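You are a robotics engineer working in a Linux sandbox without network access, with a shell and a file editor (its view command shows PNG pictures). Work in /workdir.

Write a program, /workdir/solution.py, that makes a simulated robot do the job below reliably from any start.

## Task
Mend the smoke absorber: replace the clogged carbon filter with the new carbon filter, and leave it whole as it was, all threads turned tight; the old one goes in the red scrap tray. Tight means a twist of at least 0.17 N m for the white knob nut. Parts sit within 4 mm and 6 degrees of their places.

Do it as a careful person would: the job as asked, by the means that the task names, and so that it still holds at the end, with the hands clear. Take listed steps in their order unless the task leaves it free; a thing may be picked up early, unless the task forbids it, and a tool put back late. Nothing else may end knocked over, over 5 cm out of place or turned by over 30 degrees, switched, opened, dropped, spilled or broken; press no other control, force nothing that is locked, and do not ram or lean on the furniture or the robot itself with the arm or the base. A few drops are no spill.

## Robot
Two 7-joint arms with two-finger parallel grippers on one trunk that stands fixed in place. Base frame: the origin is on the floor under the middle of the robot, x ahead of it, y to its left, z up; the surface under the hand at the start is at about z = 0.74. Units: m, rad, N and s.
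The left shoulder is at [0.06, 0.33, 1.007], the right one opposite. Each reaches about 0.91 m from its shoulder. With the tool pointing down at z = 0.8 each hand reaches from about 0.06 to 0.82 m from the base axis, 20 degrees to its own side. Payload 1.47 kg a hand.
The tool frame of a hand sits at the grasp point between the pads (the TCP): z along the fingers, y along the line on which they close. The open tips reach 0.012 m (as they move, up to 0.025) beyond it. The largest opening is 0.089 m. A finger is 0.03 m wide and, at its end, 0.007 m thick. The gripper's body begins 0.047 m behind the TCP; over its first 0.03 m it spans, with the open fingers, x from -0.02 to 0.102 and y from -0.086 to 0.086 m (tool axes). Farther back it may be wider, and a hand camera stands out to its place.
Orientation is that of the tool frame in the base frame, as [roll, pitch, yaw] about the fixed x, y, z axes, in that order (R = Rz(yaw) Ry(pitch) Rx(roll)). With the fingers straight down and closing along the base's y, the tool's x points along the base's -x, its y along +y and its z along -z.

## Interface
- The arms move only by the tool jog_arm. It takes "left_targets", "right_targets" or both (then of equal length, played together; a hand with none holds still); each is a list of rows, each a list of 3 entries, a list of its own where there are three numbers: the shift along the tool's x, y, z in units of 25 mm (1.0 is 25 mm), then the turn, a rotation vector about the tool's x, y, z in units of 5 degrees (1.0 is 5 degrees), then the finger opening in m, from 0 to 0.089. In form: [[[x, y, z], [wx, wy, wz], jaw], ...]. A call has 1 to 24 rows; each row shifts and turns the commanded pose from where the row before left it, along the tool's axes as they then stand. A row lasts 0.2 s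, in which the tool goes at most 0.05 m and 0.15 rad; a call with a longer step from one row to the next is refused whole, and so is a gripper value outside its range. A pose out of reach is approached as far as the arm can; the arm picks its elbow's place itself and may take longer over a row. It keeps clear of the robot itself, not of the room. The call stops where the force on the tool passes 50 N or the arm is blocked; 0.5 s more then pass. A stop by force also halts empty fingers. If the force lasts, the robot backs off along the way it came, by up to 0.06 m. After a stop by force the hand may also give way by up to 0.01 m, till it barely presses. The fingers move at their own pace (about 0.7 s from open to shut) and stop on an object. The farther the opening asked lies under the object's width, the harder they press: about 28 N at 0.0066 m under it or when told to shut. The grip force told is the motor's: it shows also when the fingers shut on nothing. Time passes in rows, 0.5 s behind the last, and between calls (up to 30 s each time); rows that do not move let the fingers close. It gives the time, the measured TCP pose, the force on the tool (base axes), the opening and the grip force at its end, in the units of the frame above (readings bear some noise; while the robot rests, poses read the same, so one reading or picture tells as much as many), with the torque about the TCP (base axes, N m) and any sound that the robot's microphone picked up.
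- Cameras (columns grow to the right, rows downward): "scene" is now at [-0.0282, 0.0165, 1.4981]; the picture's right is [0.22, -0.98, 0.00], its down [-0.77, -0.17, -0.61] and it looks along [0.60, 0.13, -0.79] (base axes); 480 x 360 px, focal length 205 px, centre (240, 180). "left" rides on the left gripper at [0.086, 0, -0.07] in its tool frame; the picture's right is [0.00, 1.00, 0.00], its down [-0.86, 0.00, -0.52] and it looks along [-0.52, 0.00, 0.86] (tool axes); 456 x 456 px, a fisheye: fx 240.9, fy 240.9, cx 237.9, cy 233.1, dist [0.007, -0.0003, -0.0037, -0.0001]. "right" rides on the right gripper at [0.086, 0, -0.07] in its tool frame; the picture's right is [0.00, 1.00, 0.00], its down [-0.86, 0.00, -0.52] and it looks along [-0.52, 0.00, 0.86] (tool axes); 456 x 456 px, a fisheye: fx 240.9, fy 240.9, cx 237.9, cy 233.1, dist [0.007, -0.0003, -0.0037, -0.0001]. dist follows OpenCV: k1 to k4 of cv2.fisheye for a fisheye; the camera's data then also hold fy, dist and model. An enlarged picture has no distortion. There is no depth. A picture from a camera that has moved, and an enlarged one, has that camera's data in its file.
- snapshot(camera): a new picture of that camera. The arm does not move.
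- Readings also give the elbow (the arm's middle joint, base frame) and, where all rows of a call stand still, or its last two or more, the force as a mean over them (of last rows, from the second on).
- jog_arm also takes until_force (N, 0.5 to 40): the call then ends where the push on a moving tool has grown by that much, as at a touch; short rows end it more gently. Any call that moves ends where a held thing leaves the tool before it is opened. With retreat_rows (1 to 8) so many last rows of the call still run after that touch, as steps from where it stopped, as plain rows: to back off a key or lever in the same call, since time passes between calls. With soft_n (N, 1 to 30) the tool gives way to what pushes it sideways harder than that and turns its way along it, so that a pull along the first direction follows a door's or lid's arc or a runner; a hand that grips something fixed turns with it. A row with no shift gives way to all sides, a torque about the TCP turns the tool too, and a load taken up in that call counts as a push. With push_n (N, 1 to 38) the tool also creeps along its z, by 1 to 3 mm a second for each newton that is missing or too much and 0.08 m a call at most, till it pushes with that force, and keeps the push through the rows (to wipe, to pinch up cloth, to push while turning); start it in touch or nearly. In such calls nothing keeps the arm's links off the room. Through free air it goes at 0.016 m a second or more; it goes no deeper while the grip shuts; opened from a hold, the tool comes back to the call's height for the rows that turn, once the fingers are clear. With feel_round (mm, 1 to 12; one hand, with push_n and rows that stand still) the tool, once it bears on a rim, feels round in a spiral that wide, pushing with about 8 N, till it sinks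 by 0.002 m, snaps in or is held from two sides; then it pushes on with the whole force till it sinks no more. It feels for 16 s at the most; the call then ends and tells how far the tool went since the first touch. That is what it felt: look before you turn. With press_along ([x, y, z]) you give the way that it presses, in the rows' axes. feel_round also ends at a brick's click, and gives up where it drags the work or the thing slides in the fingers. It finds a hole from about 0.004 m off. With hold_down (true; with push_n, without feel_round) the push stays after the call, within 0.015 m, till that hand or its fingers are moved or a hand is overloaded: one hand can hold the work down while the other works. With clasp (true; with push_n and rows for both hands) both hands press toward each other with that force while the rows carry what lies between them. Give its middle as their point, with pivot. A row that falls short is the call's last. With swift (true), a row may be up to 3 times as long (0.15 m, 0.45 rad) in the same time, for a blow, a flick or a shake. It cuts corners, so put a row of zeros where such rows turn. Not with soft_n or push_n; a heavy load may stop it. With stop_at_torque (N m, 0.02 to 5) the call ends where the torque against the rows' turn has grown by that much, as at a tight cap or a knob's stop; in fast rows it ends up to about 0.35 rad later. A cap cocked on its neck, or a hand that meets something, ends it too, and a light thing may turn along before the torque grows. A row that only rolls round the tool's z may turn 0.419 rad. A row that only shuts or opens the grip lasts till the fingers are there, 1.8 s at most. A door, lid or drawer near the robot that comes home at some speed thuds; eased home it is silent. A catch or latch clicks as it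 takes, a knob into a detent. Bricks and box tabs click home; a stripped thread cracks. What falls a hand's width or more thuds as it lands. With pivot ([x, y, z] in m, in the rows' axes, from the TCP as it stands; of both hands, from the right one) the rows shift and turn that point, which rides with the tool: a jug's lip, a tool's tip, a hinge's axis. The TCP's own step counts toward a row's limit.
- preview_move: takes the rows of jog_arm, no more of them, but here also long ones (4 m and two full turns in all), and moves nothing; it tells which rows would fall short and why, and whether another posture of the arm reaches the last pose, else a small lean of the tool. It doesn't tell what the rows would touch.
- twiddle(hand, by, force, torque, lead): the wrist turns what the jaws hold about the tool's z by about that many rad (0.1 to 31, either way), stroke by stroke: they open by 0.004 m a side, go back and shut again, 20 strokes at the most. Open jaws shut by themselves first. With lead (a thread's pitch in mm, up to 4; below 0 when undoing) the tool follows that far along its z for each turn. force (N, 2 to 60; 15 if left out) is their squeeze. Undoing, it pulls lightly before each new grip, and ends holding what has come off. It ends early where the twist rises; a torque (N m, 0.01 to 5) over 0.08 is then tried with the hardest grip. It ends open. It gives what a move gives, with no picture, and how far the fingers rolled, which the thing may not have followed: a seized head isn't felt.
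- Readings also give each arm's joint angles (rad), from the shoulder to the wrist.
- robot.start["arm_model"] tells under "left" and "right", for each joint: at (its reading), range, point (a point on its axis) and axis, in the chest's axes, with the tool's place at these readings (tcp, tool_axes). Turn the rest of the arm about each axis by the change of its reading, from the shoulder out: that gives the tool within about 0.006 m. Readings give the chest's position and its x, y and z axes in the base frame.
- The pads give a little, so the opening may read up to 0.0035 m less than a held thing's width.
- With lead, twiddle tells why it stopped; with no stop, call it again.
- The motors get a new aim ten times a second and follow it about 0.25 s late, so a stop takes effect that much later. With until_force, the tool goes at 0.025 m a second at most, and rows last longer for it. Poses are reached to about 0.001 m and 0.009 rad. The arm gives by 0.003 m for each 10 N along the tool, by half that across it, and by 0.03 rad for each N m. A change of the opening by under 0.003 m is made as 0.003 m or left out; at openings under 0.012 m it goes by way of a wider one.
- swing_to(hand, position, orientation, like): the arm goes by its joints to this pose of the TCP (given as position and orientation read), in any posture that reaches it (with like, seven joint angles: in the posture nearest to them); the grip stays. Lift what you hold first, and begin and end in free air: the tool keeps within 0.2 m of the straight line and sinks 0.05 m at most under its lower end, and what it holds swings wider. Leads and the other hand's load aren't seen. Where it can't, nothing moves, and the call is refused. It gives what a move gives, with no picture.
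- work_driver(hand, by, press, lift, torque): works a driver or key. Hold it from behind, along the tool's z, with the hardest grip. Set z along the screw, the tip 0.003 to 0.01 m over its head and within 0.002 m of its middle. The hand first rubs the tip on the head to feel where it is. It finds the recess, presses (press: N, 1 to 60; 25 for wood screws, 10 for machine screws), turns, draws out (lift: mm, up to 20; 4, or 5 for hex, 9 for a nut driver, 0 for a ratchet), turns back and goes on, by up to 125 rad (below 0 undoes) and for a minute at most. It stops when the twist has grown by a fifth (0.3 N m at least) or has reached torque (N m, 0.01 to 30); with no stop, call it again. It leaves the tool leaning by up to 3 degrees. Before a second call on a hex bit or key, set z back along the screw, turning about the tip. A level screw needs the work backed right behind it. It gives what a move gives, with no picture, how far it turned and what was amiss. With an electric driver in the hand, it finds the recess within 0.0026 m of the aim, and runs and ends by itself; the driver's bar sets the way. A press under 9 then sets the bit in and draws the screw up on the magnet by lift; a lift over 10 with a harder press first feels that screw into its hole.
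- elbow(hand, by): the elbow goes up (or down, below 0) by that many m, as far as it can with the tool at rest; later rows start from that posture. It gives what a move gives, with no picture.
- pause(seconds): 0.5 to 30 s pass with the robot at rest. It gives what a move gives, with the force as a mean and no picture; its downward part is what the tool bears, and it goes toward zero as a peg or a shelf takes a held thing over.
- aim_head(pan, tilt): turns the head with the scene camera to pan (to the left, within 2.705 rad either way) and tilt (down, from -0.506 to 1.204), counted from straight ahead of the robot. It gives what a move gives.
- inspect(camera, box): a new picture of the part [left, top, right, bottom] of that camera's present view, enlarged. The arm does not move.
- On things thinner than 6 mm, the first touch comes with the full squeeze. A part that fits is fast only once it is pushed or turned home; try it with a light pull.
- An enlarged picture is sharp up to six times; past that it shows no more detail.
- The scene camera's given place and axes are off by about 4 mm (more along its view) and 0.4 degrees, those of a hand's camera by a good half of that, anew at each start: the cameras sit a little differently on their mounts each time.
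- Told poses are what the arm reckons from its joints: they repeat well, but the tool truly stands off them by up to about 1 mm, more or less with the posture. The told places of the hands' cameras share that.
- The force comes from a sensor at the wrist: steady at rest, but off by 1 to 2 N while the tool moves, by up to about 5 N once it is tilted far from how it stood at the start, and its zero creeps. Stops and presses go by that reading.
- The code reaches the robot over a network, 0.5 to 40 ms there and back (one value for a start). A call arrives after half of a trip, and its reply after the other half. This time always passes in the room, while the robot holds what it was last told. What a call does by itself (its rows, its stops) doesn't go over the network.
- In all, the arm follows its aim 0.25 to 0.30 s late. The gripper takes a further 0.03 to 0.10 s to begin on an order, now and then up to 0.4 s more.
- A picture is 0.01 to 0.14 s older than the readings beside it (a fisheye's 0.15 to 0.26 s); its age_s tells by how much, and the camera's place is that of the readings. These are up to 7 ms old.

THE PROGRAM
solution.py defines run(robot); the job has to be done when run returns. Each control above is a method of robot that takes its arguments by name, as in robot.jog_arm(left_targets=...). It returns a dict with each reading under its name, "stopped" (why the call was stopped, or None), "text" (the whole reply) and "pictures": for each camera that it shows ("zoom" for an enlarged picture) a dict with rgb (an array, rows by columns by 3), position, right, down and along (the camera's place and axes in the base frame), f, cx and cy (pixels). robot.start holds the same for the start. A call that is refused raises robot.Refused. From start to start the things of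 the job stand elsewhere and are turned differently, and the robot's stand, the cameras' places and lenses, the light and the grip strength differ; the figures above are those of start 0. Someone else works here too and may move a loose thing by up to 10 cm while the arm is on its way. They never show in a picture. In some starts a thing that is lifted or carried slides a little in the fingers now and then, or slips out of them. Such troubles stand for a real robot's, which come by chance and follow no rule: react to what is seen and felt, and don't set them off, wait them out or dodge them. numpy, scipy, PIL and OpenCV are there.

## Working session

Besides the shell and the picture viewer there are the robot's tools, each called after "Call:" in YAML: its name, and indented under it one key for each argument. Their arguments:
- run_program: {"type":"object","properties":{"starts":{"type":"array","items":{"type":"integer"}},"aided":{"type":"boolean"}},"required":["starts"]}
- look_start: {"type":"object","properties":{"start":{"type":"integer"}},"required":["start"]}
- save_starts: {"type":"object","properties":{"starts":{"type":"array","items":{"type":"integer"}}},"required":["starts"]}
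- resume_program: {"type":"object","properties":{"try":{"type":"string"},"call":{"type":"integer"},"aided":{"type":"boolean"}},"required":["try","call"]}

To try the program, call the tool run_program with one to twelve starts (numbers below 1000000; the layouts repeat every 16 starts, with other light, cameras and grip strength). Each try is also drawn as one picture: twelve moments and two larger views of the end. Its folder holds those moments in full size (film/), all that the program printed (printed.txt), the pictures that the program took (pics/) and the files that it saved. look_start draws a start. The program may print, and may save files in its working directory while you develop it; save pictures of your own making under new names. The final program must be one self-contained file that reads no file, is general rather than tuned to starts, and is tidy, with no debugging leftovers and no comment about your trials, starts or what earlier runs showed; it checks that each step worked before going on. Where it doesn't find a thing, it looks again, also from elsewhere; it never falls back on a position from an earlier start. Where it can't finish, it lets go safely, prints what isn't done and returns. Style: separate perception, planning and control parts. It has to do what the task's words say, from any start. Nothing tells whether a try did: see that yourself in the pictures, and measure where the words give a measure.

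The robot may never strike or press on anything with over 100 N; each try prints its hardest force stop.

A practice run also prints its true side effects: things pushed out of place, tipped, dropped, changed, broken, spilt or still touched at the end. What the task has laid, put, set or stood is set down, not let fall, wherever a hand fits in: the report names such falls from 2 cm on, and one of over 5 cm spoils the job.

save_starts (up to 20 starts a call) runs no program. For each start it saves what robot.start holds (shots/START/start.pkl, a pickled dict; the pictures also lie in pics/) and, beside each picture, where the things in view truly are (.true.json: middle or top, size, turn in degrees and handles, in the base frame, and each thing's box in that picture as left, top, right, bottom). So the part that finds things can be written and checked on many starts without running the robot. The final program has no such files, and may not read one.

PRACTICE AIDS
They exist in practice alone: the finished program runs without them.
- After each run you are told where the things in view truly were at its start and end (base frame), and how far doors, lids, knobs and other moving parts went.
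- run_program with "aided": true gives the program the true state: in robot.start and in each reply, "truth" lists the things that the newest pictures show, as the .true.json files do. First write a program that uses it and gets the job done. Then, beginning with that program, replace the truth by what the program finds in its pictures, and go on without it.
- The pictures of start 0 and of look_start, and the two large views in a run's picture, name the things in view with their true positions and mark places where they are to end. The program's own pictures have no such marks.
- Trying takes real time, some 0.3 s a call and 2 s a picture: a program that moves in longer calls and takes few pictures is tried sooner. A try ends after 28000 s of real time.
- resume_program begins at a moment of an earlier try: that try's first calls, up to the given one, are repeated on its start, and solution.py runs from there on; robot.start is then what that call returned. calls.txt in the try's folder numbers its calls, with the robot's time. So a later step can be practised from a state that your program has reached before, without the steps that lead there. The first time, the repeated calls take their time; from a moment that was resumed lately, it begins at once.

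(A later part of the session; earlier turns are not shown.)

```bash
cd /workdir && for r in $(ls -d runs/051_*); do echo "== $r  left $(grep -c ' l n' $r/log.txt) right $(grep -c ' r n' $r/log.txt)"; grep -E "^(TROUBLE|EVENT|LOWERED False|HANDI|EXAMINED|_LAY|SIGHT.*False)" $r/log.txt | cut -c1-170; done
```

```text
== runs/051_start306  left 405 right 5
HANDICAPS {'left': np.float64(0.0), 'right': np.float64(0.0)}
EXAMINED left first nut True err[ 0.08 -1.  ] dz0.5 yaw-14 tilt0 mytilt0 [527.13 200.03 747.5 ]
EXAMINED left second nut True err[ 0.22 -0.9 ] dz0.6 yaw-11 tilt0 mytilt0 [489.74 -17.35 747.5 ]
LOWERED False over3.5 second nut (0.001,)
TROUBLE in start_thread the second nut does not take its thread
SIGHT left smoke absorber False  err[-0.71 -0.7 ] dz0.0 yaw-0 tilt0 mytilt0
== runs/051_start312  left 443 right 5
HANDICAPS {'left': np.float64(0.0), 'right': np.float64(0.0)}
TROUBLE in lift_off the grille slipped out of the fingers
EXAMINED left grille True err[-0.48  0.66] dz-0.1 yaw-0 tilt0 mytilt0 [600.97  14.54 816.75]
EXAMINED left grille True err[-0.73  0.55] dz-0.1 yaw-0 tilt0 mytilt0 [601.49  17.34 812.3 ]
TROUBLE in lift_off the grille slipped out of the fingers
EXAMINED left grille True err[-0.48  0.03] dz0.1 yaw0 tilt0 mytilt0 [601.46  15.31 816.75]
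EXAMINED left grille True err[-0.41  0.13] dz-0.2 yaw0 tilt0 mytilt0 [602.46  16.92 812.2 ]
EXAMINED left first nut True err[-0.7   0.07] dz0.7 yaw55 tilt0 mytilt0 [692.85 232.73 747.5 ]
EXAMINED left second nut True err[-0.49 -0.11] dz0.6 yaw42 tilt0 mytilt0 [750.58 244.09 747.5 ]
TROUBLE in line_up the second nut has slid in the fingers
== runs/051_start4016  left 55 right 269
HANDICAPS {'left': np.float64(10.0), 'right': np.float64(0.0)}
SIGHT right clogged filter False  err[ 1.46 -0.52] dz0.0 yaw1 tilt0 mytilt0
SIGHT right clogged filter False  err[ 1.46 -0.52] dz0.0 yaw1 tilt0 mytilt0
SIGHT right smoke absorber False  err[ 0.21 -0.56] dz0.0 yaw-0 tilt0 mytilt0
SIGHT right smoke absorber False  err[ 0.21 -0.56] dz0.0 yaw-0 tilt0 mytilt0
EVENT absorber grille moved [643. 215. 752.] -> [736. 242. 752.] tilt 0
TROUBLE in _pick the fingers missed the grille
TROUBLE in locate the grille has been moved
SIGHT left smoke absorber False  err[-0.1  -0.26] dz0.0 yaw-0 tilt0 mytilt0
SIGHT left smoke absorber False  err[-0.1  -0.26] dz0.0 yaw-0 tilt0 mytilt0
SIGHT left smoke absorber False  err[-0.1  -0.26] dz0.0 yaw-0 tilt0 mytilt0
TROUBLE in locate the smoke absorber is not at its place
EXAMINED right smoke absorber True err[ 0.15 -0.29] dz-0.4 yaw-0 tilt0 mytilt0 [615.1   26.26 775.  ]
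SIGHT left smoke absorber False  err[ 0.01 -0.35] dz0.0 yaw-0 tilt0 mytilt0
SIGHT left smoke absorber False  err[ 0.01 -0.35] dz0.0 yaw-0 tilt0 mytilt0
SIGHT left smoke absorber False  err[ 0.01 -0.35] dz0.0 yaw-0 tilt0 mytilt0
TROUBLE in locate the smoke absorber is not at its place
EXAMINED right smoke absorber True err[ 0.09 -0.26] dz-0.2 yaw-0 tilt0 mytilt0 [614.99  26.35 775.  ]
SIGHT left smoke absorber False  err[ 0.06 -0.32] dz0.0 yaw-0 tilt0 mytilt0
SIGHT left smoke absorber False  err[ 0.06 -0.32] dz0.0 yaw-0 tilt0 mytilt0
SIGHT left smoke absorber False  err[ 0.06 -0.32] dz0.0 yaw-0 tilt0 mytilt0
TROUBLE in locate the smoke absorber is not at its place
EXAMINED right smoke absorber True err[ 0.24 -0.3 ] dz-0.1 yaw-0 tilt0 mytilt0 [614.94  26.32 775.  ]
SIGHT left smoke absorber False  err[ 0.25 -0.37] dz0.0 yaw-0 tilt0 mytilt0
SIGHT left smoke absorber False  err[ 0.25 -0.37] dz0.0 yaw-0 tilt0 mytilt0
SIGHT left smoke absorber False  err[ 0.25 -0.37] dz0.0 yaw-0 tilt0 mytilt0
TROUBLE in locate the smoke absorber is not at its place
EXAMINED right smoke absorber True err[ 0.22 -0.22] dz-0.1 yaw-0 tilt0 mytilt0 [614.75  26.37 775.  ]
SIGHT left smoke absorber False  err[ 0.14 -0.3 ] dz0.0 yaw-0 tilt0 mytilt0
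SIGHT left smoke absorber False  err[ 0.14 -0.3 ] dz0.0 yaw-0 tilt0 mytilt0
SIGHT left smoke absorber False  err[ 0.14 -0.3 ] dz0.0 yaw-0 tilt0 mytilt0
TROUBLE in locate the smoke absorber is not at its place
== runs/051_start7019  left 442 right 5
HANDICAPS {'left': np.float64(0.0), 'right': np.float64(0.0)}
EVENT new carbon filter moved [431. -92. 754.] -> [ 355. -104.  754.] tilt 0
TROUBLE in _pick the fingers missed the new filter
TROUBLE in locate the new filter has been moved
TROUBLE in lift_off the new filter slipped out of the fingers
EXAMINED left new filter True err[0.22 0.04] dz0.2 yaw-1 tilt0 mytilt1 [ 354.49 -103.65  746.  ]
EXAMINED left first nut True err[-0.23 -0.04] dz0.9 yaw14 tilt0 mytilt0 [736.83 186.58 747.5 ]
EXAMINED left second nut True err[ 0.36 -0.03] dz0.7 yaw58 tilt0 mytilt0 [ 515.71 -162.37  747.5 ]
TROUBLE in lift_off the second nut slipped out of the fingers
EXAMINED left second nut True err[ 0.24 -0.46] dz0.7 yaw45 tilt0 mytilt0 [ 503.56 -154.59  747.5 ]
LOWERED False over3.1 second nut (0.001,)
LOWERED False over2.9 second nut (0.001,)
LOWERED False over3.0 second nut (0.001,)
LOWERED False over2.8 second nut (0.001,)
LOWERED False over2.6 second nut (0.001,)
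```

```bash
cd /workdir && cat build.sh && ./build.sh && md5sum solution.py && wc -l solution.py && awk 'length>120' solution.py | wc -l && grep -n -i -E "truth|pickle|open\(|imwrite|\.save\(|debug" solution.py; cp solution.py sol_final_052.py; rm -rf src_v6; cp -r src src_v6; python -c "import ast,sys; ast.parse(open('solution.py').read()); print('ok')"; python -m pyflakes solution.py 2>&1 | head
```

```text
#!/bin/sh
cd /workdir
cat src/a_things.py src/b_perception.py src/c_planning.py src/d_control.py src/e_job.py > solution.py
[ "$1" = dev ] && cat src/z_debug.py >> solution.py
python -c "import solution" && rm -f log.txt && wc -l solution.py
2055 solution.py
38622e3e385fca3453e4edc787703684  solution.py
2055 solution.py
0
ok
python3.13: No module named pyflakes
```

```bash
cd /workdir && sed -n 1,520p solution.py
```

```text
"""Mends the smoke absorber: swaps its clogged carbon filter for the new one.

Parts: the things of the job, perception, planning, control, and the job itself.
Poses are 4 x 4 matrices in the base frame; units are m, rad, N and s.
"""
from contextlib import suppress
from dataclasses import dataclass
from functools import partial
from itertools import product

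import cv2
import numpy as np
from scipy.spatial import ConvexHull
from scipy.spatial.transform import Rotation

# ======================================================================================
# Geometry and the things of the job
# ======================================================================================

BENCH = 0.74         # height of the bench top
BODY_TOP = 0.070     # heights over the absorber's foot
FILTER_SEAT = 0.038
NUT_SEAT = 0.0745
STUD_TOP = 0.085
STUD_X = 0.075       # the studs stand this far either side of the absorber's middle
TRAY_FLOOR = 0.004
NUT_RADIUS = 0.0125  # a nut is a ribbed knob on a narrower hub
NUT_HUB, HUB_HEIGHT = 0.0070, 0.005
NUT_BORE = 0.0033
NUT_TRAVEL = 0.007   # from the seat up to the studs' plain ends
PITCH = 0.001        # of the studs' thread


def frame(position=(0.0, 0.0, 0.0), yaw=0.0):
    """Upright pose; arrays of positions and yaws give an array of poses."""
    position, yaw = np.asarray(position, float), np.asarray(yaw, float)
    pose = np.tile(np.eye(4), np.broadcast_shapes(position.shape[:-1], yaw.shape) + (1, 1))
    pose[..., 0, 0] = pose[..., 1, 1] = np.cos(yaw)
    pose[..., 1, 0], pose[..., 0, 1] = np.sin(yaw), -np.sin(yaw)
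    pose[..., :3, 3] = position
    return pose


def offset(shift=(0.0, 0.0, 0.0), turn=(0.0, 0.0, 0.0)):
    """Pose from a shift and a rotation vector."""
    pose = frame(shift)
    pose[:3, :3] = Rotation.from_rotvec(turn).as_matrix()
    return pose


def raised(pose, height):
    return frame((0.0, 0.0, height)) @ pose


def place(pose, points):
    """Points given in a pose's frame, in the frame around it."""
    return np.asarray(points) @ np.swapaxes(pose[..., :3, :3], -1, -2) + pose[..., None, :3, 3]


def lowest(pose, points):
    return place(pose, points)[..., 2].min(-1)


def yaw_of(pose):
    return np.arctan2(pose[..., 1, 0], pose[..., 0, 0])


def tilt_of(pose):
    return np.arccos(np.clip(pose[2, 2], -1.0, 1.0))


def turn_of(pose):
    return Rotation.from_matrix(pose[:3, :3]).as_rotvec()


def wrap(angle, period=2 * np.pi):
    return (angle + period / 2) % period - period / 2


def apart(a, b):
    """Distance of two poses, seen from above."""
    return np.linalg.norm(a[..., :2, 3] - b[..., :2, 3], axis=-1)


def circle(radius, height, count):
    angles = np.arange(count) * 2 * np.pi / count
    return np.column_stack([radius * np.cos(angles), radius * np.sin(angles), np.full(count, height)])


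class Solid:
    """A convex body with the colour class that it shows (None: any)."""

    def __init__(self, corners, colour=None):
        self.corners = np.asarray(corners, float)
        self.planes = np.unique(ConvexHull(self.corners).equations.round(6), axis=0)
        self.colour = colour

    def distance(self, points):
        return (points @ self.planes[:, :3].T + self.planes[:, 3]).max(-1)


def box(length, width, bottom, top, colour=None):
    return Solid(list(product((-length / 2, length / 2), (-width / 2, width / 2), (bottom, top))), colour)


@dataclass(eq=False)
class Shape:
    """A thing's model: origin in the middle of its foot, x along its handle."""
    layers: list             # solids as they cover one another in a picture
    outline: Solid           # the solid whose edges are measured
    symmetry: float          # turning by this angle leaves the outline as it was
    height: float            # with handles, studs and nuts
    shoulder: float = 0.0    # the fingertips stop just over this height
    grip: float = 0.0        # width between the fingers

    @property
    def top(self):
        return self.outline.corners[:, 2].max()

    @property
    def radius(self):
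        return np.linalg.norm(self.outline.corners[:, :2], axis=1).max()


def _shapes():
    body = box(0.174, 0.142, 0.0, BODY_TOP, "blue")
    plate = box(0.174, 0.142, 0.0, NUT_SEAT - BODY_TOP, "grey")
    fresh, filter_frame, clogged = (box(0.119, 0.119, 0.0, 0.012, colour) for colour in ("dark", "grey", "tan"))
    tray = box(0.163, 0.163, 0.0, 0.028, "red")
    crown = [circle(NUT_RADIUS, z, 16) for z in (0.015, 0.014)]
    nut = Solid(np.vstack([crown[0], circle(NUT_RADIUS, HUB_HEIGHT, 16), circle(NUT_HUB, 0.0, 16)]), "white")
    pin = Solid(np.vstack([circle(radius, z, 24) for radius, z in ((0.003, 0), (0.003, 0.009), (0.0021, 0.0105))]))
    closed = [body, box(0.174, 0.142, BODY_TOP, NUT_SEAT, "grey"), box(0.126, 0.122, 0.074, NUT_SEAT)]
    return (Shape(closed, box(0.174, 0.142, 0.0, NUT_SEAT, "casing"), np.pi, 0.094, NUT_SEAT, 0.010),
            Shape([body, box(0.128, 0.128, 0.069, BODY_TOP)], body, np.pi, STUD_TOP),
            Shape([plate, box(0.126, 0.122, 0.004, 0.0045)], plate, np.pi, 0.024, 0.0045, 0.010),
            Shape([fresh], filter_frame, np.pi / 2, 0.029, 0.012, 0.010),
            Shape([clogged], clogged, np.pi / 2, 0.029, 0.012, 0.010),
            Shape([tray, box(0.110, 0.110, 0.027, 0.028)], tray, np.pi / 2, 0.034),
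            Shape([Solid(nut.corners), Solid(np.vstack(crown), "white")], nut, 0.0, 0.015, 0.0, 0.0245),
            Shape([pin], pin, 0.0, STUD_TOP - NUT_SEAT))


CLOSED_ABSORBER, OPEN_ABSORBER, GRILLE, FILTER, CLOGGED_FILTER, TRAY, NUT, STUD = _shapes()


class Thing:
    """A thing with its pose, which follows that of its holder."""

    def __init__(self, name, shape, pose, holder=None):
        self.name, self.shape = name, shape
        self.holder = holder   # what it sits in or on, if not the bench
        self.pose = pose
        self.lost = False      # it has to be looked for
        self.fallen = False    # it may lie any way up, and on anything

    @property
    def middle(self):
        return (self.pose @ frame((0, 0, self.shape.top / 2)))[:3, 3]

    @property
    def pose(self):
        return self.holder.pose @ self._seat if self.holder else self._seat

    @pose.setter
    def pose(self, pose):
        self._seat = np.linalg.inv(self.holder.pose) @ pose if self.holder else pose


class Kit:
    """The things of the job."""

    def __init__(self):
        self.absorber = Thing("smoke absorber", CLOSED_ABSORBER, frame())
        self.tray = Thing("scrap tray", TRAY, frame())
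        self.new_filter = Thing("new filter", FILTER, frame())
        self.old_filter = Thing("clogged filter", CLOGGED_FILTER, frame((0, 0, FILTER_SEAT)), self.absorber)
        self.grille = Thing("grille", GRILLE, frame((0, 0, BODY_TOP)), self.absorber)
        self.nuts = [Thing(name, NUT, frame((x, 0, NUT_SEAT)), self.absorber)
                     for name, x in (("first nut", -STUD_X), ("second nut", STUD_X))]
        self.things = [self.absorber, self.tray, self.new_filter, self.old_filter, self.grille, *self.nuts]

    @property
    def loose(self):
        return [thing for thing in self.things if thing.holder is None]

    def stud(self, nut, rise=0.0):
        """The pose of a nut on its stud, this far over its seat."""
        return self.absorber.pose @ frame((STUD_X if self.nuts.index(nut) else -STUD_X, 0, NUT_SEAT + rise))

    def put(self, thing, pose, holder=None, fallen=False):
        thing.holder, thing.fallen = holder, fallen
        thing.pose = pose
        self.absorber.shape = CLOSED_ABSORBER if self.grille.holder else OPEN_ABSORBER


# ======================================================================================
# Perception
# ======================================================================================

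MAT_TINT = np.array([-0.27, -0.16])   # log(red / green), log(blue / green) of the mat against grey

LANDINGS = BENCH + np.linspace(0.0, NUT_SEAT, 5)   # heights at which a fallen thing is looked for

MAP_CENTRE, MAP_CELLS, MAP_STEP = np.array([0.65, 0.0]), 120, 0.005

# How far a fitted pose may leave its guess: shifts and turns along the thing's own axes.
RESTING = np.array([0.02, 0.02, 0.0007, 0.001, 0.001, 0.2])
ANYHOW = np.array([0.02, 0.02, 0.02, 0.3, 0.3, 0.3])
MOUNT_ERROR = np.array([0.0025, 0.0025, 0.003, 0.004, 0.004, 0.004])


def ramp(value, low, high):
    return np.clip((value - low) / (high - low), 0.0, 1.0)


def colour_classes(rgb):
    """Each pixel's share in the colour classes, with the green mat as the white balance."""
    level = np.log(cv2.GaussianBlur(rgb, (0, 0), 1.2) + 8)
    red, blue, light = level[..., 0] - level[..., 1], level[..., 2] - level[..., 1], level.mean(-1)
    mat = (abs(red + blue - MAT_TINT.sum()) < 0.16) & (abs(red - blue) < 0.35)   # in warm or cold light
    usual = [np.median(c[mat]) for c in (red, blue, light)] if mat.mean() > 0.05 else (-0.23, -0.20, 0.0)
    red, blue = red - float(usual[0] - MAT_TINT[0]), blue - float(usual[1] - MAT_TINT[1])
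    light = light - float(max(usual[2], np.percentile(light, 98) - 0.7))
    glare = ramp(np.exp(level.min(-1)), 180, 215)   # overexposed white has lost the light's tint
    classes = {"green": ramp(-red, 0.07, 0.17) * ramp(-blue, -0.02, 0.06),
               "blue": ramp(blue, 0.10, 0.22) * (1 - glare),
               "red": ramp(red, 0.25, 0.4) * ramp(blue, -0.45, -0.3)}
    plain = (1 - np.maximum(classes["green"], classes["blue"])) * ramp(-red, -0.35, -0.2)
    classes["white"] = plain * np.maximum(ramp(light, 0.15, 0.35), ramp(np.exp(level.min(-1)), 245, 260))
    classes["grey"] = plain - classes["white"]
    classes["casing"] = classes["grey"] + classes["blue"]
    classes["tan"] = plain * ramp(-blue, 0.06, 0.14)
    classes["dark"] = classes["grey"] * (1 - classes["tan"])
    classes["light"] = light
    return classes


class View:
    """An enlarged picture with its camera; mount corrects the camera's told place."""

    def __init__(self, picture, mount=None):
        axes = np.column_stack([picture[key] for key in ("right", "down", "along")])
        self.camera = offset(picture["position"], Rotation.from_matrix(axes).as_rotvec())
        self.is_calibrated = mount is not None
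        if self.is_calibrated:
            self.camera = self.camera @ mount
        self.focal = picture["f"]
        self.middle = np.array([picture["cx"], picture["cy"]]) - 0.5
        self.rgb = picture["rgb"].astype(np.float32)
        self.classes = colour_classes(self.rgb)
        self.seen = np.ones(self.rgb.shape[:2], np.float32)

    @property
    def eye(self):
        return self.camera[:3, 3]

    def project(self, points):
        local = (points - self.eye) @ self.camera[:3, :3]
        return self.middle + self.focal * local[..., :2] / np.maximum(local[..., 2:], 1e-3)

    def scale(self, points):
        """Pixels to the metre at these points."""
        return self.focal / ((points - self.eye) @ self.camera[:3, 2])

    def cast(self, points, height):
        """Where the lines of sight through the points meet a level plane."""
        rays = points - self.eye
        return self.eye + rays * (height - self.eye[2]) / rays[..., 2:]

    def hide(self, corners):
        """Leaves out the part of the picture that a convex body covers."""
        pixels = np.clip(self.project(corners), -1e4, 1e4)
        cv2.fillConvexPoly(self.seen, cv2.convexHull(pixels.round().astype(np.int32)), 0.0)

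    @staticmethod
    def sample(image, pixels):
        return cv2.remap(image, pixels.astype(np.float32), None, cv2.INTER_LINEAR, borderValue=0)

    def from_above(self, centre, height, cells, step):
        """The pixels of a square grid of points in a level plane; rows go along y."""
        axis = np.arange(-cells, cells + 1) * step
        x, y = np.meshgrid(centre[0] + axis, centre[1] + axis)
        return self.project(np.dstack([x, y, np.full_like(x, height)]))


def fisheye_pixels(lens, slopes):
    """Where a hand's camera shows the lines of sight with these slopes."""
    lengths = np.linalg.norm(slopes, axis=-1, keepdims=True) + 1e-9
    return [lens["cx"], lens["cy"]] + lens["f"] * np.arctan(lengths) * slopes / lengths


def overexposure(picture, mat_points):
    """How badly a hand's camera washes the mat out, from 0 to 1."""
    local = place(np.linalg.inv(View(picture).camera), mat_points)
    pixels = fisheye_pixels(picture, local[:, :2] / np.maximum(local[:, 2:], 1e-3))
    return ramp(np.median(View.sample(picture["rgb"][..., 1], pixels[None])), 190, 240)


def paint(grid, points, origin, step, value):
    """Fills the convex hull of the points in a grid whose first cell lies at origin."""
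    corners = ((points[:, :2] - origin) / step * 16).round().astype(np.int32)
    cv2.fillConvexPoly(grid, cv2.convexHull(corners), value, shift=4)


def templates(view, shape, pose, cells, step):
    """Weights for each colour class, and for a band around the thing, as seen in the plane of its top."""
    labels = np.zeros((2 * cells + 1, 2 * cells + 1), np.uint8)
    for number, solid in enumerate(shape.layers, 1):
        flat = view.cast(place(pose, solid.corners), pose[2, 3] + shape.top)
        paint(labels, flat, pose[:2, 3] - cells * step, step, number)
    outside = cv2.distanceTransform((labels == 0).astype(np.uint8), cv2.DIST_L2, 3) * step
    band = (outside > 0) & (outside <= max(min(0.015, shape.radius / 2), 1.5 * step))
    parts = {solid.colour: labels == number for number, solid in enumerate(shape.layers, 1) if solid.colour}
    area = sum(part.sum() for part in parts.values())
    return {colour: np.float32(part / area) for colour, part in parts.items()}, np.float32(band / band.sum())


def match(view, shape, guess, radius, step, turns):
    """Scores from -1 to 1 for upright poses on a grid around the guess: [turn, row, column]."""
    centre, top = guess[:3, 3], guess[2, 3] + shape.top
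    walls = np.linalg.norm(view.cast(centre, top)[:2] - centre[:2])
    cells = int((shape.radius + walls + 0.016) / step) + 2
    pixels = view.from_above(centre, top, cells + int(radius / step), step)
    seen = view.sample(view.seen, pixels)
    colours = {solid.colour for solid in (*shape.layers, shape.outline) if solid.colour}
    shares = {colour: view.sample(view.classes[colour], pixels) for colour in colours}
    if shape is NUT:   # what is white over a wide stretch is floor or paper
        wide = np.ones((int(0.03 / step),) * 2)
        shares["white"] = cv2.morphologyEx(np.maximum(shares["white"], 1 - seen), cv2.MORPH_TOPHAT, wide)
    clear = 0.4 * view.sample(view.classes["green"], pixels) + 0.6 * (1 - 2 * shares[shape.outline.colour])

    def mean(*pairs):
        total = sum(cv2.matchTemplate(image * seen, weight, cv2.TM_CCORR) for image, weight in pairs)
        return total / np.maximum(cv2.matchTemplate(seen, sum(weight for _, weight in pairs), cv2.TM_CCORR), 0.25)

    scores = []
    for turn in turns:
        parts, band = templates(view, shape, frame(centre, yaw_of(guess) + turn), cells, step)
        scores.append(mean(*((shares[colour], part) for colour, part in parts.items())) + (mean((clear, band)) - 1) / 2)
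    return np.array(scores)


def search(views, shape, guess, radius, tries=1, may_lie=None):
    """The upright poses within radius of the guess that suit the pictures best, as (score, pose).

    The thing may be hidden in all but two of the views; may_lie tells at which points it can be at all.
    """
    def scores_for(*arguments):
        return np.sort([match(view, shape, *arguments) for view in views], axis=0)[-2:].mean(0)

    def best(scores, around, step, turns):
        turn, row, column = np.unravel_index(scores.argmax(), scores.shape)
        shift = (np.array([column, row]) - scores.shape[1] // 2) * step
        return scores.max(), frame(around[:3, 3] + [*shift, 0.0], yaw_of(around) + turns[turn])

    step = shape.radius / 18 if shape.symmetry else shape.radius / 5
    turns = np.arange(-shape.symmetry / 2, shape.symmetry / 2, np.radians(7.5)) if shape.symmetry else [0.0]
    small_turns = np.radians(np.arange(-8, 9, 2)) if shape.symmetry else [0.0]
    scores = scores_for(guess, radius, step, turns)
    rows, columns = np.indices(scores.shape[1:]) - len(scores[0]) // 2
    if may_lie:
        scores[:, ~may_lie(guess[:3, 3] + step * np.dstack([columns, rows, 0 * rows]))] = -1
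    found = []
    for _ in range(tries):
        _, pose = best(scores, guess, step, turns)
        for fine in (step, step / 3):
            score, pose = best(scores_for(pose, 6 * fine, fine, small_turns), pose, fine, small_turns)
        found.append((score, pose))
        peak = scores.max(0).argmax()
        scores[:, np.hypot(rows - rows.flat[peak], columns - columns.flat[peak]) * step < shape.radius + 0.02] = -1
    return sorted(found, key=lambda hit: -hit[0])


def nut_rims(eye):
    """Points on those rims of a nut that show from eye, and the way along them; all in the nut's frame."""
    rims = ((NUT_RADIUS, NUT.top, 32), (NUT_BORE, NUT.top, 16), (NUT_RADIUS + 0.0003, HUB_HEIGHT, 32),
            (NUT_HUB, 0.0, 20), (NUT_BORE, 0.0, 16))
    points = np.vstack([circle(*rim) for rim in rims])
    rays = points + np.geomspace(0.002, 0.016, 7)[:, None, None] * eye / np.linalg.norm(eye)
    radii, heights = np.linalg.norm(rays[..., :2], axis=-1), rays[..., 2]
    within = (radii < np.where(heights < HUB_HEIGHT, NUT_HUB, NUT_RADIUS)) & (heights > 0) & (heights < NUT.top)
    points = points[~within.any(0)]
    return points, np.cross((0, 0, 1), points)


def outline_points(view, shape, pose, with_top=False):
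    """Points on a thing's outline in its own frame, and the outward normals there in the picture."""
    if shape is NUT:
        points, along = nut_rims((view.eye - pose[:3, 3]) @ pose[:3, :3])
    else:
        corners = shape.outline.corners
        order = cv2.convexHull(view.project(place(pose, corners)).astype(np.float32), clockwise=True,
                               returnPoints=False)[:, 0]
        edges = set(zip(order, np.roll(order, -1)))
        if with_top:
            edges |= {(a, b) for a, b in ((1, 3), (3, 7), (7, 5), (5, 1)) if (b, a) not in edges}
        points, along = [], []
        for start, end in corners[np.array(sorted(edges))]:
            length = np.linalg.norm(end - start)
            spacing, ends = (0.0007, 0.0003) if shape is STUD else (0.005, 0.009)
            for part in np.arange(ends, length - 0.9 * ends, spacing) / length:
                points.append(start + part * (end - start))
                along.append(end - start)
        points, along = np.array(points), np.array(along)
    way = view.project(place(pose, points + 1e-3 * along)) - view.project(place(pose, points))
    way /= np.linalg.norm(way, axis=1, keepdims=True) + 1e-12
    return points, np.column_stack([-way[:, 1], way[:, 0]])


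def find_edges(view, shape, pose, reach):
    """Looks across the outline, up to reach either way, for the step from the thing to what is behind.

    Gives the points in view, the normals, the pixels found, and which of them are clear steps.
    """
    points, normals = outline_points(view, shape, pose)
    world = place(pose, points)
    pixels, scale = view.project(world), view.scale(world)
    flank = 5
    span = int(np.clip(reach * np.median(scale), 2, 80)) + flank
    across = np.arange(-span, span + 1)
    lines = pixels[:, None] + across[:, None] * normals[:, None]
    tangents = np.column_stack([normals[:, 1], -normals[:, 0]])[:, None]

    def profile(image):
        return np.mean([view.sample(image, lines + side * tangents) for side in (-3, -1.5, 0, 1.5, 3)], 0)

    def drop(colour):
        sums = np.cumsum(profile(view.classes[colour]), 1)
        return (2 * sums[:, flank:-flank] - sums[:, :-2 * flank] - sums[:, 2 * flank:]) / flank

    visible = profile(view.seen)[:, span - flank:span + flank + 1].min(1) > 0.99
    if shape in (NUT, STUD):
        step = abs(drop("light")) if shape is NUT else drop("light")
    else:
        step = drop(shape.outline.colour) + 0.6 * np.maximum(-drop("light"), 0)
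    step[profile(view.seen)[:, flank:-flank] < 0.99] = 0
    rows = np.arange(len(points))
    rough = (step * (1 - 0.3 * (across[flank:-flank] / span) ** 2)).argmax(1)
    clear = step[rows, rough] > (0.12 if shape in (NUT, STUD) else 0.4)
    contrast = np.linalg.norm(np.diff(profile(view.rgb), axis=1), axis=2) ** 2
    near = (rough + flank)[:, None] + np.arange(-3, 4)
    weights = contrast[rows[:, None], near] + 1e-6
    found = pixels + ((weights * (across[near] + 0.5)).sum(1) / weights.sum(1))[:, None] * normals
    return points[visible], normals[visible], found[visible], clear[visible]


@dataclass
class Fit:
    pose: np.ndarray
    mount: np.ndarray = None   # further correction of the camera's place
    support: float = 0.0       # share of the visible outline that lies on edges, in the two best pictures
    count: int = 0             # of such points

    @property
    def is_good(self):
        return self.support > 0.5 and self.count >= 10


def fit_outline(views, shape, guess, freedom, reach):
    """Moves a thing's model, and the camera's mount if that is unknown, until the outline lies on the edges seen."""
    spread = np.concatenate([freedom, MOUNT_ERROR * (not views[0].is_calibrated)])
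    cameras = [view.camera for view in views]
    foot = shape.top * {NUT: -1.0, STUD: 0.2}.get(shape, 0.999)
    change = np.zeros(12)

    def unpack(values):
        values = values * spread
        mount = offset(values[6:9], values[9:])
        for view, camera in zip(views, cameras):
            view.camera = camera @ mount
        return guess @ offset(values[:3], values[3:6]), mount

    def misses(values):
        pose, _ = unpack(values)
        for view, (points, normals, pixels, _) in zip(views, edges):
            world = place(pose, points)
            yield ((view.project(world) - pixels) * normals).sum(1) / view.scale(world)

    for width in np.geomspace(reach, 0.001, 3 + int(reach > 0.005) * 3):
        edges = [find_edges(view, shape, unpack(change)[0], width) for view in views]
        # the edges at a thing's foot are blurred by its shadow
        trust = np.concatenate([clear * np.where(points[:, 2] > foot, 1.0, 0.02) for points, _, _, clear in edges])
        for tolerance in (width / 2, width / 4, width / 6):
            miss, *varied = (np.concatenate(list(misses(change + step))) for step in 1e-3 * np.eye(13, 12, -1))
            slopes = (np.array(varied) - miss).T / 1e-3
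            weights = trust / (1 + (miss / tolerance) ** 2) / (0.0006 + width / 2) ** 2
            change = change - np.linalg.solve(slopes.T * weights @ slopes + np.eye(12),
                                              slopes.T @ (weights * miss) + change)
    pose, mount = unpack(change)
    close = np.maximum(0.0005 + shape.radius / 200, 1.0 / views[0].scale(pose[:3, 3]))
    hits = [(clear & (abs(miss) < close))[points[:, 2] > foot]
            for miss, (points, _, _, clear) in zip(misses(change), edges)]
    hits = np.concatenate(sorted(hits, key=np.sum)[-2:])
    for view, camera in zip(views, cameras):
        view.camera = camera
    return Fit(pose, mount, hits.sum() / max(hits.size, 1), hits.sum())


def along_tab(view, pose):
    """A filter's pose, turned so that x lies along its tab."""
    def evidence(candidate):
        total = 0.0
        for side, height in product((-0.005, 0.005), (FILTER.top, FILTER.height)):
            x, y = np.meshgrid(np.linspace(-0.016, 0.016, 17), side + np.linspace(-0.0025, 0.0025, 7))
            strip = view.sample(view.classes["light"],
                                view.project(place(candidate, np.dstack([x, y, np.full_like(x, height)]))))
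            total += abs(np.percentile(strip[2:] - strip[:-2], (30, 70), axis=1)).min(0).max()
        return total

    return max((pose, pose @ frame(yaw=np.pi / 2)), key=evidence)


def oriented(view, shape, pose):
    return along_tab(view, pose) if shape in (FILTER, CLOGGED_FILTER) else pose


def upright_fit(view, shape, guess, reach):
    freedom = RESTING * (1, 1, 1, 1, 1, shape.symmetry > 0)
    fit = fit_outline([view], shape, guess, freedom, reach)
```

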